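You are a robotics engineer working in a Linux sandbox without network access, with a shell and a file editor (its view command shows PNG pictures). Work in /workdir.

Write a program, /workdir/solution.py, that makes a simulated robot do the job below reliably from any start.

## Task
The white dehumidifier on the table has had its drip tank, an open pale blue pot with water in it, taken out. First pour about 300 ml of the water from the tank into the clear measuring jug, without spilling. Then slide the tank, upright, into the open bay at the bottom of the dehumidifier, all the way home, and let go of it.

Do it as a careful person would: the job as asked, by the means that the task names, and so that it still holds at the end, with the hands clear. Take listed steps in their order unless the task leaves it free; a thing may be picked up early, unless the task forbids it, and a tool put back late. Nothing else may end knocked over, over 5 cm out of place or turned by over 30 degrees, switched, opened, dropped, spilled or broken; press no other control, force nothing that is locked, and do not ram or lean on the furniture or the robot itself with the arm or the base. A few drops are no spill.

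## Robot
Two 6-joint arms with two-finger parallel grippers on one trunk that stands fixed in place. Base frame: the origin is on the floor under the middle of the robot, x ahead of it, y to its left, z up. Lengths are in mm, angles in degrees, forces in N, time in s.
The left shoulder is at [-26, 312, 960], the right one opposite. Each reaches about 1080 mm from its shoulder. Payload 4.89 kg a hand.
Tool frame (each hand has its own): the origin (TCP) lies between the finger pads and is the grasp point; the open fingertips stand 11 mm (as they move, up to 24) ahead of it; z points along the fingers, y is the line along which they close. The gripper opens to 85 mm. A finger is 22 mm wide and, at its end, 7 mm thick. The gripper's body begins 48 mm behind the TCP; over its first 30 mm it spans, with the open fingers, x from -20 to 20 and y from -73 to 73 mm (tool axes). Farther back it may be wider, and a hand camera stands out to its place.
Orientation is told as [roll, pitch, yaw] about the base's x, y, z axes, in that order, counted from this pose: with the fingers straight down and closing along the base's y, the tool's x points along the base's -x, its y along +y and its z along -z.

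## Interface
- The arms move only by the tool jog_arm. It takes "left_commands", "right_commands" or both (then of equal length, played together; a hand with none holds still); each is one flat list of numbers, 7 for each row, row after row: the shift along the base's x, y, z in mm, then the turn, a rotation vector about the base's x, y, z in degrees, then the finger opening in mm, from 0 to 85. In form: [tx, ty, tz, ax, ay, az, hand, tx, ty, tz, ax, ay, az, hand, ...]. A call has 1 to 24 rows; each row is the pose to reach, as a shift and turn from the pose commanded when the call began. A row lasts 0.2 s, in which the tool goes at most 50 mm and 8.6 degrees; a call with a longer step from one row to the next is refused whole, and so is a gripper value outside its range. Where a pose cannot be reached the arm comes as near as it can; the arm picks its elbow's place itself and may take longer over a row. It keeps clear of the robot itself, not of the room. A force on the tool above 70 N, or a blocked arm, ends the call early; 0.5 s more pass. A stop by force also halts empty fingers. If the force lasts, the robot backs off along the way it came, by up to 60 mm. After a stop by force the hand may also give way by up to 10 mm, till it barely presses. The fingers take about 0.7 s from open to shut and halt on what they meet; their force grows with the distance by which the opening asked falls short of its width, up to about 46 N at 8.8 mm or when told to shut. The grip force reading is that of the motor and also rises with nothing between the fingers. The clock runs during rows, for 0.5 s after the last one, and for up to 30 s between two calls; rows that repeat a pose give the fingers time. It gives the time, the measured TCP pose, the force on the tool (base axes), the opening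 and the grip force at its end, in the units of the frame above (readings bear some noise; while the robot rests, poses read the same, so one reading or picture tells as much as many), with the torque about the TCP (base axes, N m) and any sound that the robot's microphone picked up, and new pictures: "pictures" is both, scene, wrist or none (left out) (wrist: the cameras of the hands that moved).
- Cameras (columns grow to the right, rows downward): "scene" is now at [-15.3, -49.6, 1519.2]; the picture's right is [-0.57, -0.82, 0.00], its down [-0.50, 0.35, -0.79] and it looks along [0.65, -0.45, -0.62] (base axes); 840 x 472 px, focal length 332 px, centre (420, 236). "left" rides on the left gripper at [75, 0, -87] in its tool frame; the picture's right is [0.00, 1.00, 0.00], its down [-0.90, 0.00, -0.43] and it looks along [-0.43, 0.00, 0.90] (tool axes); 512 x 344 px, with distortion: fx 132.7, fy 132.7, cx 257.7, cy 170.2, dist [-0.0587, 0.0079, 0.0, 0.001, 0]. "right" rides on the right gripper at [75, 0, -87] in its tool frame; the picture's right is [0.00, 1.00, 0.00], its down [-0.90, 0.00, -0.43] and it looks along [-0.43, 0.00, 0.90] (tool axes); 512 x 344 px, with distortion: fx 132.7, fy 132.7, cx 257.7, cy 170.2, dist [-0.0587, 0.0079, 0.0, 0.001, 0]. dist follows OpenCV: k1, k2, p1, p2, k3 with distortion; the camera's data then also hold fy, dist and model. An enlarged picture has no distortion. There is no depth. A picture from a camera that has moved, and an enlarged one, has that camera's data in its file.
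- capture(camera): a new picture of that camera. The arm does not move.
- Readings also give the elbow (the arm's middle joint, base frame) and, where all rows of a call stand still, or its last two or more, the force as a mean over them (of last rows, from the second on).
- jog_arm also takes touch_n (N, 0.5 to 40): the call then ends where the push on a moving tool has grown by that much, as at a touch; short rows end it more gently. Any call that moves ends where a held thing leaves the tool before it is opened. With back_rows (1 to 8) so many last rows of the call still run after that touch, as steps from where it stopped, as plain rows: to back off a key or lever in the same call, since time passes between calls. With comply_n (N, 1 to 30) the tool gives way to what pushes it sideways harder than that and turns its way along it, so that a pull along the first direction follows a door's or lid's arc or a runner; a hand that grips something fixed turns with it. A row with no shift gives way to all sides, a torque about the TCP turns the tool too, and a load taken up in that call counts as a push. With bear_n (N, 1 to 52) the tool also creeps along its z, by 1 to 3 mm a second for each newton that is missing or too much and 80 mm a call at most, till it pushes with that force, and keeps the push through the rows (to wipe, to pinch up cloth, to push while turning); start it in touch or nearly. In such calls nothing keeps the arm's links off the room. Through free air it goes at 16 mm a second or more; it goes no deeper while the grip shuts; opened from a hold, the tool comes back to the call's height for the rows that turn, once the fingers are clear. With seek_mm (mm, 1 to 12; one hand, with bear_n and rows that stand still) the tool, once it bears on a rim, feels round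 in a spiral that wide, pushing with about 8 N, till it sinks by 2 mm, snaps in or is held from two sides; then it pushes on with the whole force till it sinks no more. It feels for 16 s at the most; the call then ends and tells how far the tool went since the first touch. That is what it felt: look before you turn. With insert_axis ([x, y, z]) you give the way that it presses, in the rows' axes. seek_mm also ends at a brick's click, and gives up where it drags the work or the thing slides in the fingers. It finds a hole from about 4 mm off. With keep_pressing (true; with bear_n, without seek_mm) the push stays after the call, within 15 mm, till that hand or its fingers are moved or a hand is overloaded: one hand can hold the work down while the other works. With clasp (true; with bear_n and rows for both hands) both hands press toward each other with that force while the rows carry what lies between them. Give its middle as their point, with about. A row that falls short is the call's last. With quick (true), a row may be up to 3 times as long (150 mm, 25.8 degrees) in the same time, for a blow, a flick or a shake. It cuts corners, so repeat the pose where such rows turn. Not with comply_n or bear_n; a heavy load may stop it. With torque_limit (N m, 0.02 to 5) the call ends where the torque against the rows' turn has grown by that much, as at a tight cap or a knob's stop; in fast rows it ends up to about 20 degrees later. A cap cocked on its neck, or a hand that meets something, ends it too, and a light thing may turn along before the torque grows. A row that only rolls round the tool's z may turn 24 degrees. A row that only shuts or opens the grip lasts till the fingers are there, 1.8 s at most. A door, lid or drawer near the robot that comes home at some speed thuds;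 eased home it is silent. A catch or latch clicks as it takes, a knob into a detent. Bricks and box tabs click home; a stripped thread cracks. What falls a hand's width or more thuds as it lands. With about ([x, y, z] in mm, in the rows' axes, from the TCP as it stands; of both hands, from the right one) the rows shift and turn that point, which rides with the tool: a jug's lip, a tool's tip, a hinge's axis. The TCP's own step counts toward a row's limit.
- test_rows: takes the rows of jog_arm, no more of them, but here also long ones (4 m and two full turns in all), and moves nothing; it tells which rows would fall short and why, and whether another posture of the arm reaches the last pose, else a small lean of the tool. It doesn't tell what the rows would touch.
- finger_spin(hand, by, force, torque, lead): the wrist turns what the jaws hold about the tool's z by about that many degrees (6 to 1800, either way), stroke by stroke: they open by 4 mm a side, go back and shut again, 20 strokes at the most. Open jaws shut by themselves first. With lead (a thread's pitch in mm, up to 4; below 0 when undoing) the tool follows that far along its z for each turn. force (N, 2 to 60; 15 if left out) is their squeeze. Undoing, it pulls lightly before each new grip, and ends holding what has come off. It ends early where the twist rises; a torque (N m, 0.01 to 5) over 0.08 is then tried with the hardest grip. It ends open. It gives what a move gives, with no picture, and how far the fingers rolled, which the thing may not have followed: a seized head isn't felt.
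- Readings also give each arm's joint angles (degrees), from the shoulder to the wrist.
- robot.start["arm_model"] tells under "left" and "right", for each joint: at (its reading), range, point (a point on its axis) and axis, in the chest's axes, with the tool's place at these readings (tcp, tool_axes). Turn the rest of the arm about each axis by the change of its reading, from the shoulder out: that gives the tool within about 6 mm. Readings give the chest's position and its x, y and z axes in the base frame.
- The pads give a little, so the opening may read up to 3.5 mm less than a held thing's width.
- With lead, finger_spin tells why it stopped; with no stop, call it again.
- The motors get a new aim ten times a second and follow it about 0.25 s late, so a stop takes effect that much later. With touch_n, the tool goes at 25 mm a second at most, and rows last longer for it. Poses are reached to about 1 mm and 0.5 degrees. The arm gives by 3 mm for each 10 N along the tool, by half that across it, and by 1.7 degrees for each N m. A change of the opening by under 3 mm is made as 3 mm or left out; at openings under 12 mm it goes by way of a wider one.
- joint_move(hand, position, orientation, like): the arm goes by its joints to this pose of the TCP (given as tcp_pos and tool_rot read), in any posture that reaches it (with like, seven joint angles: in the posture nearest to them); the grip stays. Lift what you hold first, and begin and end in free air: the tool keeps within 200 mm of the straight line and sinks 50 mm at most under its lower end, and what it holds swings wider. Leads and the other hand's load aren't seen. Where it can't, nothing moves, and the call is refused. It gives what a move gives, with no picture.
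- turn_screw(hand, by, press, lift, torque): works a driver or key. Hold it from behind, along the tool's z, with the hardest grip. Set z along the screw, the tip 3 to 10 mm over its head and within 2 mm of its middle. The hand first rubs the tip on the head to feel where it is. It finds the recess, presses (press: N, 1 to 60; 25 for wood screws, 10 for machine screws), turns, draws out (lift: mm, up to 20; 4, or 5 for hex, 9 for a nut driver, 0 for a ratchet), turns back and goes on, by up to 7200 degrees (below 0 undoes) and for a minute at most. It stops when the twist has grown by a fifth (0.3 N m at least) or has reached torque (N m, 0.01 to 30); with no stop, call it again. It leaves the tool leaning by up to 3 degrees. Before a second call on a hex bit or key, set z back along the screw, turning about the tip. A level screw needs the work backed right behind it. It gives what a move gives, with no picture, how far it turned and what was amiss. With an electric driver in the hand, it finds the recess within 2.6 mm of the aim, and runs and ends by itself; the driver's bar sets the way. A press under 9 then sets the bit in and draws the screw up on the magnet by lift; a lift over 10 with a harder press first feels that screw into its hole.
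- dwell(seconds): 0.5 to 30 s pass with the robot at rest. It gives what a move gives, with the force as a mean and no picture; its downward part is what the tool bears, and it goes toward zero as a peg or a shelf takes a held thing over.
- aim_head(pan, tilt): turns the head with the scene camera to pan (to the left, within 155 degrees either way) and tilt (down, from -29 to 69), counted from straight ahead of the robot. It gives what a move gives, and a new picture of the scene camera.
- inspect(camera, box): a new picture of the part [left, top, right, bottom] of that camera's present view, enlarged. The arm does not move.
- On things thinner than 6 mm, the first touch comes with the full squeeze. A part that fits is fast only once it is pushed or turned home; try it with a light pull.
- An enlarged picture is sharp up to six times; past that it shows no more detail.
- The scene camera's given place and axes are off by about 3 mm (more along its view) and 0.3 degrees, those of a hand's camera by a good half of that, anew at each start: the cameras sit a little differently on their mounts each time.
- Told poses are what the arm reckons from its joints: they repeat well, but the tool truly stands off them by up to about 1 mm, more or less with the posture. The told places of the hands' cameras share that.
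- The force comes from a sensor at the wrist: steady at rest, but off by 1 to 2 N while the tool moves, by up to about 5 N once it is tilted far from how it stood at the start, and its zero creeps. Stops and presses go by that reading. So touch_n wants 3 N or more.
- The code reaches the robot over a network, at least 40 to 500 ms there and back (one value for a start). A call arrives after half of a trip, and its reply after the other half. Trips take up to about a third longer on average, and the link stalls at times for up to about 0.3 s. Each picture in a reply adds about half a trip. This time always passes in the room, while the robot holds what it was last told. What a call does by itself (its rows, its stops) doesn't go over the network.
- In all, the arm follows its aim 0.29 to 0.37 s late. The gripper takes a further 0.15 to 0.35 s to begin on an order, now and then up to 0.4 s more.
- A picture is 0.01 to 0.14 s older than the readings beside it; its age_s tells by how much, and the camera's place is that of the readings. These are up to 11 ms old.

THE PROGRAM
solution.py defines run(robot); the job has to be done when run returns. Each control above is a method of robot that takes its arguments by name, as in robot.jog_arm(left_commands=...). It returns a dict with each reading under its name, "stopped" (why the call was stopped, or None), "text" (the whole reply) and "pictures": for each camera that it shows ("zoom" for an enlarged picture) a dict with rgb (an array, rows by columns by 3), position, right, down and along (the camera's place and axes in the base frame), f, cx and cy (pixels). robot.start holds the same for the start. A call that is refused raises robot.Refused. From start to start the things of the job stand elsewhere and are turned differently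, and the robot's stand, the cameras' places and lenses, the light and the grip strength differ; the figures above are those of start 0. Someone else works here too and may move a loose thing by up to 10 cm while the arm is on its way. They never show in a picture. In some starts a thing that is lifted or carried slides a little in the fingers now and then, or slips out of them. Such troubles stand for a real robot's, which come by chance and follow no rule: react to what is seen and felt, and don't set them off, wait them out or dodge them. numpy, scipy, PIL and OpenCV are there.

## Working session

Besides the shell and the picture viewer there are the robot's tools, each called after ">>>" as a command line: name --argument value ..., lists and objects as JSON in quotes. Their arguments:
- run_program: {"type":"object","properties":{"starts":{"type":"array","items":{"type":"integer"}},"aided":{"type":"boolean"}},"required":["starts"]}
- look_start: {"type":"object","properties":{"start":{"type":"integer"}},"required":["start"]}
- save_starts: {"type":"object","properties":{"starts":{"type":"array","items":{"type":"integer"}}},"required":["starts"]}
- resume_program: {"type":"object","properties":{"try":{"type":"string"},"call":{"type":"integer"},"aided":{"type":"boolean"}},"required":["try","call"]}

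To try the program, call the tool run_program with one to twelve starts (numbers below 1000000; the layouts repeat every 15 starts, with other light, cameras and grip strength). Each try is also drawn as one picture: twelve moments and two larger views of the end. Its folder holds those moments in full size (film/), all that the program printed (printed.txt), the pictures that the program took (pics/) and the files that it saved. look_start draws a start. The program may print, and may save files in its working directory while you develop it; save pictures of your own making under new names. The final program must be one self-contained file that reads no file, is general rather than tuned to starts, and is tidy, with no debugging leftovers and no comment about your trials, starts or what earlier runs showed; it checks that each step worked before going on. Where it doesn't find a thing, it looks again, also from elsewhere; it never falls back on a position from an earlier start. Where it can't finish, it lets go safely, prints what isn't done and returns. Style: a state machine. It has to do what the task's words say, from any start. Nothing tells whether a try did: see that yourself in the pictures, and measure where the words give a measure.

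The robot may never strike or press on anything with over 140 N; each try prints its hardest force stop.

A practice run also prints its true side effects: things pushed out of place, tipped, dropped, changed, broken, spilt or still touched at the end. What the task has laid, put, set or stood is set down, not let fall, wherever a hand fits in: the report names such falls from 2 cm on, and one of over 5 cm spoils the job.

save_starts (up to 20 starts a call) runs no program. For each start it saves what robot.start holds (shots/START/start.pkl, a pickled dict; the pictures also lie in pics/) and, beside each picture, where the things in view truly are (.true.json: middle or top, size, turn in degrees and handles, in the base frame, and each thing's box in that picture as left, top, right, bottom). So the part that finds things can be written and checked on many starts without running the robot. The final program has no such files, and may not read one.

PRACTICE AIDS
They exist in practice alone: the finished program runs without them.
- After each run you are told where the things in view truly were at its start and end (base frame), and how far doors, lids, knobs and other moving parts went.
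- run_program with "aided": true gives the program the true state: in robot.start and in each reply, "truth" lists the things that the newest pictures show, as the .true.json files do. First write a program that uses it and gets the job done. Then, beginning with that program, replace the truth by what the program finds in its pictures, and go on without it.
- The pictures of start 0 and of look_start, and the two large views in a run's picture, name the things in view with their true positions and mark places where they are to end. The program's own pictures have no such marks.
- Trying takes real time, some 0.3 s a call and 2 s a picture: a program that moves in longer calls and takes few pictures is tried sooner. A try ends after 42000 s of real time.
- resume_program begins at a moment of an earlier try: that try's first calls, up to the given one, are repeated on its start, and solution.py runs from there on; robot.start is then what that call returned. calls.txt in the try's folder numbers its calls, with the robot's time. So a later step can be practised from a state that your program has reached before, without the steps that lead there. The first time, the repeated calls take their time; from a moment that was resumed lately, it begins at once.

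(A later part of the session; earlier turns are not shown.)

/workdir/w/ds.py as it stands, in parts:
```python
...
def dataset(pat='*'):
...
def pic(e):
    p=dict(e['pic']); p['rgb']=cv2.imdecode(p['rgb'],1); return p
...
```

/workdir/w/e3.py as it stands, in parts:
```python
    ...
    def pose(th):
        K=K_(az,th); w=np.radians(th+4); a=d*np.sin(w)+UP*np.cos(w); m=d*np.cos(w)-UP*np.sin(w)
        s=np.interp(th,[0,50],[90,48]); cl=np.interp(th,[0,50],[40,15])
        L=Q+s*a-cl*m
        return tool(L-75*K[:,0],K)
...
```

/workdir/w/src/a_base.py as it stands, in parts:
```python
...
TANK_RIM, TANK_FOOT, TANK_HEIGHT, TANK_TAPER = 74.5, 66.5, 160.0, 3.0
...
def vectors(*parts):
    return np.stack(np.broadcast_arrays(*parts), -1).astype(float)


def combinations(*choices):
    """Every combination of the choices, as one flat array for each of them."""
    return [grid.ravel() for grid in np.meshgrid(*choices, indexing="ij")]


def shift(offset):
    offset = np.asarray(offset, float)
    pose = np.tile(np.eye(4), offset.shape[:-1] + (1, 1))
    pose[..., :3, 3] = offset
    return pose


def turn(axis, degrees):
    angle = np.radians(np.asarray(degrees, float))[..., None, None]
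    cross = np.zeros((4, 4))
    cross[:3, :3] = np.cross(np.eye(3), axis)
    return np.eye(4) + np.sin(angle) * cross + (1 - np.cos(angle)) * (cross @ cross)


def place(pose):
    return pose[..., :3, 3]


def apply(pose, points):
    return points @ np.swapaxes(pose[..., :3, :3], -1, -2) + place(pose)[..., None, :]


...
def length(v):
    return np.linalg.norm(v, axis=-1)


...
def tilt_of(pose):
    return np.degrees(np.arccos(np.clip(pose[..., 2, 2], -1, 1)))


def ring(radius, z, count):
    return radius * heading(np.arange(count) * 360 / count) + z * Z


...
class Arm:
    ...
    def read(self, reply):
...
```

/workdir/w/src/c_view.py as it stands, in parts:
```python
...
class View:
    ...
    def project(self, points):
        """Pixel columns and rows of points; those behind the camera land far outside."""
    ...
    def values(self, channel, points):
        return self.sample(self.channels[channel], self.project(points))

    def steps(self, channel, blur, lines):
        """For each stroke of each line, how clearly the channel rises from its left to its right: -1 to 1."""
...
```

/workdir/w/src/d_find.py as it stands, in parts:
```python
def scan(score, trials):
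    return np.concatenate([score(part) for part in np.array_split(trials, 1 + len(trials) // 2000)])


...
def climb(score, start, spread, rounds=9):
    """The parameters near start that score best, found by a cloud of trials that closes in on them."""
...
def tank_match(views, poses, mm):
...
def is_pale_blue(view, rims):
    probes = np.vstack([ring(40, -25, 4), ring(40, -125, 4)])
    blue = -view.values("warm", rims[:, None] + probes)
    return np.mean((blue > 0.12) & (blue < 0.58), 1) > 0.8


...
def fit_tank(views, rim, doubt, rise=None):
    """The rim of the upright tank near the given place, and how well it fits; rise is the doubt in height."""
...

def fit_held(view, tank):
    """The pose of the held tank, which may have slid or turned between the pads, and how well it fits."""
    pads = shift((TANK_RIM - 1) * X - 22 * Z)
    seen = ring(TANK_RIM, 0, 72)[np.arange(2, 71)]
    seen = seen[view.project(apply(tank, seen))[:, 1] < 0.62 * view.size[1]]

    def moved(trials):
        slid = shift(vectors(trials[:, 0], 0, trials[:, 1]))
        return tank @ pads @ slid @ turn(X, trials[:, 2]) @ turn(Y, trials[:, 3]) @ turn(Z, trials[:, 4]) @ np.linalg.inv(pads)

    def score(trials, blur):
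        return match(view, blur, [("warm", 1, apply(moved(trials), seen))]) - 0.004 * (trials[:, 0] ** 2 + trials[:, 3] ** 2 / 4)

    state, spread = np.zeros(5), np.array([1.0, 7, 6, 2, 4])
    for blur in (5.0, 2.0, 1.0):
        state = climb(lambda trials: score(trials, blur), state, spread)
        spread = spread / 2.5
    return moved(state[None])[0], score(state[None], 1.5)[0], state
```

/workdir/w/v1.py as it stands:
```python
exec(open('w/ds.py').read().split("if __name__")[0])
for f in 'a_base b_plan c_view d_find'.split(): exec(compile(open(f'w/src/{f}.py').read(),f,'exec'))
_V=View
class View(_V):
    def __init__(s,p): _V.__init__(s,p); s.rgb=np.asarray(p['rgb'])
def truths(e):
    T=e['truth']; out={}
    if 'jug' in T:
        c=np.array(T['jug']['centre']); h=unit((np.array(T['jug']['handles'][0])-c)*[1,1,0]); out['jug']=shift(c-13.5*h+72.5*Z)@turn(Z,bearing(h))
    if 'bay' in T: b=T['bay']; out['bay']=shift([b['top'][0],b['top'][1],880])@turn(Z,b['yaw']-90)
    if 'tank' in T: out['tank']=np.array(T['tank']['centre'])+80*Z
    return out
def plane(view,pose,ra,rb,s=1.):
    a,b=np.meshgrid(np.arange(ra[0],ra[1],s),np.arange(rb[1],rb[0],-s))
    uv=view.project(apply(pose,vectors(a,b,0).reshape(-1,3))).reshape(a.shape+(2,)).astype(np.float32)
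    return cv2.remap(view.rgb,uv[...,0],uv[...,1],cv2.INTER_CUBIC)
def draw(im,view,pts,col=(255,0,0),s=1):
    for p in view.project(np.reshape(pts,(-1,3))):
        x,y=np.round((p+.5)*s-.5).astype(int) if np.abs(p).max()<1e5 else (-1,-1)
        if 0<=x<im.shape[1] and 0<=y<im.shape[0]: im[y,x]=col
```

```bash
cd /workdir && python3 - <<'EOF'
import re
s=open('w/src/d_find.py').read()
i=s.index('def fit_held')
s=s[:i]+'''def fit_held(view, tank):
    """How far the held tank has slid down between the pads from the given pose, and how well that fits."""
    pads = shift((TANK_RIM - 1) * X - 22 * Z)
    rim = ring(TANK_RIM - 0.5, 0, 72)[2:-1]
    column, row = (view.project(apply(tank, rim[1:])) - view.centre).T
    beside_fingers = row < 0.62 * np.maximum(0, np.abs(column) - 22)

    def score(trials, blur):
        slide, roll, yaw = trials.T
        poses = tank @ pads @ shift(-slide[:, None] * Z) @ turn(X, roll) @ turn(Y, -SAG) @ turn(Z, yaw)
        return view.steps("warm", blur, apply(poses @ np.linalg.inv(pads), rim))[:, beside_fingers].mean(1)

    state, spread = np.zeros(3), np.array([6.0, 6, 4])
    for blur in (5.0, 2.0, 1.0):
        state = climb(lambda trials: score(trials, blur), state, spread)
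        spread = spread / 2.5
    return state[0], score(state[None], 1.5)[0]
'''
open('w/src/d_find.py','w').write(s)
EOF
cat > w/t.py <<'EOF'
exec(open('w/v1.py').read())
D=dataset()
for SAG in (1.2,0,-1.2):
  A=[];Rr=[]
  for k,d in D.items():
    out=[]
    for e in d:
        if e['tag']=='hold' and e['hold'] is not None:
            P=e['joints'][e['arm']][2]; tank=P@np.linalg.inv(e['hold']); v=View(pic(e))
            s,q=fit_held(v,tank); c=(np.array(e['truth']['tank']['centre'])-place(tank))@tank[:3,:3]
            out.append((s,-80-c[2],q,tilt_of(tank)))
    if not out: continue
    out=np.array(out)[:-1]
    if SAG==1.2: print(k,' | '.join(f'{a:5.1f} {b:5.1f} {q:.2f} {t:2.0f}' for a,b,q,t in out))
    up=out[out[:,3]<5]; A+=list(up[:,0]-up[:,1]); Rr+=list((up[1:,0]-up[0,0])-(up[1:,1]-up[0,1]))
  print(SAG,'abs',np.mean(A).round(1),np.std(A).round(1),np.abs(A).max().round(1),'rel',np.mean(Rr).round(1),np.std(Rr).round(1),np.abs(Rr).max().round(1))
EOF
python3 w/t.py
```

```text
017_0  -0.2   0.3 0.75  0 |  38.7   0.9 0.48  0 | -10.1  -6.5 0.41 51 | -10.0  -6.9 0.45  0 | -10.4  -5.6 0.62  0
018_1  -4.1  -1.8 0.68  0 | -10.2  -1.6 0.58  0 |  -4.1  -2.7 0.65 55 |  -9.8  -1.7 0.59  0 |  -4.6  -2.1 0.61  0
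018_2  -1.3  -0.5 0.53  0 |  -4.0   0.1 0.52  1 |  -1.1  -0.3 0.65 54 |  -0.3   1.3 0.46  0 |   2.5   1.5 0.66  0
018_3   1.9  -1.3 0.71  0 |   1.3  -1.8 0.64  1 |   0.5  -2.4 0.70 54 |  -0.7  -2.6 0.56  0 |   0.3  -2.7 0.61  0
018_4   0.7  -0.6 0.56  0 |   1.0   0.6 0.62  0 |  -0.4   0.2 0.71 52 |  -0.6   0.2 0.62  0 |   0.1  -1.3 0.64  0
018_5   2.4  -0.8 0.56  0 |   1.1  -0.2 0.52  1 |   2.0  -1.3 0.66 52 |  -0.6  -2.0 0.51  0 |   2.2  -1.9 0.63  0
018_7   1.1  -2.0 0.67  0 |   0.3  -1.5 0.57  1 |   0.2  -1.8 0.68 52 |  -2.2  -2.9 0.52  0 |  -1.0  -2.5 0.58  0
018_8  -3.1  -0.7 0.59  0 |  -2.6  -0.6 0.64  0 | -13.9  -8.2 0.54 52 | -13.0  -8.2 0.48  0 | -13.8  -7.8 0.50  0
018_9  -1.0  -0.6 0.63  0 |  -0.1  -1.0 0.70  0 |  -5.4  -4.1 0.63 53 |  -9.1  -6.3 0.57  0 |  -9.3  -6.0 0.55  0
018_11  -8.3  -1.8 0.70  0 |  -7.1  -0.8 0.53  0 |  -8.8  -1.3 0.50 52 |  -7.9  -1.9 0.51  0 |  -7.6  -1.2 0.65  0
018_13  -4.9  -1.2 0.70  0 |  -4.2  -0.6 0.66  0 | -13.8  -7.3 0.56 51 | -19.7  -8.3 0.51  0 | -16.2  -7.5 0.53  0
018_14  -4.4  -0.8 0.62  0 |  -5.0  -0.8 0.54  0 |  -5.2  -1.7 0.69 54 |  -5.6  -1.0 0.55  0 |  -3.3  -0.6 0.65  0
1.2 abs -1.2 6.8 37.9 rel -0.5 6.9 38.4
0 abs 1.6 6.8 40.7 rel -0.6 7.0 38.6
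-1.2 abs 4.3 5.3 31.0 rel -0.8 5.0 26.3
```

```bash
cd /workdir && python3 - <<'EOF'
s=open('w/src/d_find.py').read()
i=s.index('def fit_held')
s=s[:i]+'''def fit_held(view, tank):
    """How far the held tank seems to have slid down between the pads from the given pose."""
    pads = shift((TANK_RIM - 1) * X - 22 * Z)
    rim = ring(TANK_RIM - 0.5, 0, 72)[2:-1]
    column, row = (view.project(apply(tank, rim[1:])) - view.centre).T
    beside_fingers = row < 0.62 * np.maximum(0, np.abs(column) - 22)

    def score(trials, blur):
        slide, roll, yaw = trials.T
        poses = tank @ pads @ shift(-slide[:, None] * Z) @ turn(X, roll) @ turn(Z, yaw) @ np.linalg.inv(pads)
        return view.steps("warm", blur, apply(poses, rim))[:, beside_fingers].mean(1) - (slide / 70) ** 2

    state, spread = np.zeros(3), np.array([6.0, 6, 4])
    for blur in (5.0, 2.0, 1.0):
        state = climb(lambda trials: score(trials, blur), state, spread)
        spread = spread / 2.5
    return state[0]
'''
open('w/src/d_find.py','w').write(s)
EOF
cat > w/t.py <<'EOF'
exec(open('w/v1.py').read())
D=dataset()
for k,d in D.items():
    out=[]
    for e in d:
        if e['tag']=='hold' and e['hold'] is not None:
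            P=e['joints'][e['arm']][2]; tank=P@np.linalg.inv(e['hold']); v=View(pic(e))
            s=fit_held(v,tank); c=(np.array(e['truth']['tank']['centre'])-place(tank))@tank[:3,:3]
            out.append((s,fit_held(v,tank@shift(14*Z))-s,-80-c[2],tilt_of(tank)))
    print(k,' | '.join(f'{a:5.1f} ({b:4.1f}) {q:4.1f}' for a,b,q,t in out[:-1]))
# tank near / in the bay
for k,d in D.items():
    for e in d:
        if e['tag'] in('home',):
            T=truths(e); v=View(pic(e)); B=T['bay']; t=T['tank']
            rims=apply(B,vectors(*combinations(np.arange(-20,400,8.),np.arange(-200,200,8.)),160)); rims[:,2]+=30*(((rims-place(B))@B[:3,0])<85)
            blue=scan(lambda p:is_pale_blue(v,p),rims); sc=scan(lambda p:tank_match([v],shift(p),3),rims)
            r,q=fit_tank([v],rims[np.argmax(sc)],8,0); far=length(rims-t)>40
            print(k,'true',(t-place(B))@B[:3,:3],'err',(r-t)@B[:3,:3],round(q,2),'false',sc[far].max().round(2),sc.max().round(2),'blue',is_pale_blue(v,t[None]),-v.values('warm',t[None,None]+np.vstack([ring(40,-25,4),ring(40,-125,4)]))*100)
EOF
python3 w/t.py; python3 w/ds.py home
```

```text
017_0   2.4 (14.0)  0.3 |   5.4 (-3.0)  0.9 |  -7.3 ( 0.7) -6.5 |  -7.2 (13.9) -6.9 |  -7.6 (14.0) -5.6
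018_1  -1.4 (14.0) -1.8 |  -7.1 (13.3) -1.6 |  -1.3 (14.0) -2.7 |  -6.9 (13.8) -1.7 |  -1.9 (14.0) -2.1
018_2   1.5 ( 9.3) -0.5 |  -1.3 (13.6)  0.1 |   1.7 (14.0) -0.3 |   2.5 (13.9)  1.3 |   5.5 (14.0)  1.5
018_3   4.5 (14.0) -1.3 |   4.0 (13.3) -1.8 |   3.2 (14.0) -2.4 |   1.8 (14.0) -2.6 |   3.1 (14.0) -2.7
018_4   3.5 ( 7.0) -0.6 |   3.6 (14.0)  0.6 |   2.3 (14.0)  0.2 |   2.0 (14.0)  0.2 |   2.7 (14.0) -1.3
018_5   5.1 (13.8) -0.8 |   3.9 (13.5) -0.2 |   4.6 (14.0) -1.3 |   2.2 (14.0) -2.0 |   4.9 (14.0) -1.9
018_6 
018_7   3.5 (14.0) -2.0 |   3.2 ( 0.3) -1.5 |   2.9 (13.9) -1.8 |   0.5 (14.0) -2.9 |   1.5 (14.0) -2.5
018_8  -0.3 (14.0) -0.7 |   0.2 (14.0) -0.6 | -10.6 (14.0) -8.2 | -10.5 (12.8) -8.2 | -11.4 (14.0) -7.8
018_9   2.3 (14.0) -0.6 |   2.5 (14.3) -1.0 |  -2.7 (14.0) -4.1 |  -6.3 (14.0) -6.3 |  -6.2 (14.0) -6.0
018_11  -5.6 (14.0) -1.8 |  -4.4 (13.9) -0.8 |  -5.3 (13.2) -1.3 |  -5.3 (14.0) -1.9 |  -5.0 (14.0) -1.2
018_13  -2.2 (14.0) -1.2 |  -0.4 (12.4) -0.6 | -11.1 (14.0) -7.3 | -14.5 (12.9) -8.3 | -12.7 (14.0) -7.5
018_14  -1.6 (14.0) -0.8 |  -0.5 (14.0) -0.8 |  -2.5 (14.0) -1.7 |  -1.0 (12.1) -1.0 |  -0.5 (14.0) -0.6
018_1 true [-14.8   0.7 190. ] err [-4. -1.  0.] 0.53 false 0.23 0.72 blue [ True] [[21.8 25.1 24.  17.9 16.6 21.5 22.8 18.9]]
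018_2 true [-14.8   0.7 190. ] err [ 2.4 -3.5  0. ] 0.63 false 0.26 0.69 blue [ True] [[18.9 19.1 23.8 18.2 19.1 23.5 21.6 19.7]]
018_3 true [-14.8   0.7 190. ] err [-6.  -3.2  0. ] 0.6 false 0.23 0.65 blue [ True] [[28.7 21.2 22.5 20.3 18.2 26.  26.2 17.4]]
018_5 true [-15.6   1.4 190. ] err [-0.5 -5.5  0. ] 0.63 false 0.24 0.61 blue [ True] [[30.2 45.1 22.  17.4 18.1 28.  27.1 19.4]]
018_7 true [-14.1   0.  190. ] err [-2.8 -0.1  0. ] 0.62 false 0.21 0.73 blue [ True] [[20.9 27.2 25.4 17.7 19.9 20.8 24.6 19.7]]
018_8 true [-15.6  -1.4 190. ] err [ 0.7 -0.3  0. ] 0.61 false 0.22 0.7 blue [ True] [[24.3 28.6 26.6 20.2 20.4 24.5 26.6 19.2]]
018_9 true [-14.8  -2.1 190. ] err [-3.3  1.6  0. ] 0.61 false 0.23 0.73 blue [ True] [[17.7 21.2 22.5 26.7 20.  19.6 24.2 25.5]]
018_11 true [-17.  -1. 190.] err [3.1 1.1 0. ] 0.29 false 0.31 0.45 blue [ True] [[17.5 28.4 29.1 40.  28.1 26.6 36.5 38.9]]
018_13 true [-15.  -1. 190.] err [ 3.3 -0.2  0. ] 0.44 false 0.3 0.62 blue [False] [[24.4 10.6 25.6 11.6 26.5 26.5 27.4 21.7]]
018_14 true [-15.6  -0.3 190. ] err [1.5 0.2 0. ] 0.61 false 0.22 0.7 blue [ True] [[11.1 14.4 23.  19.  19.9 21.8 25.3 16.7]]
```

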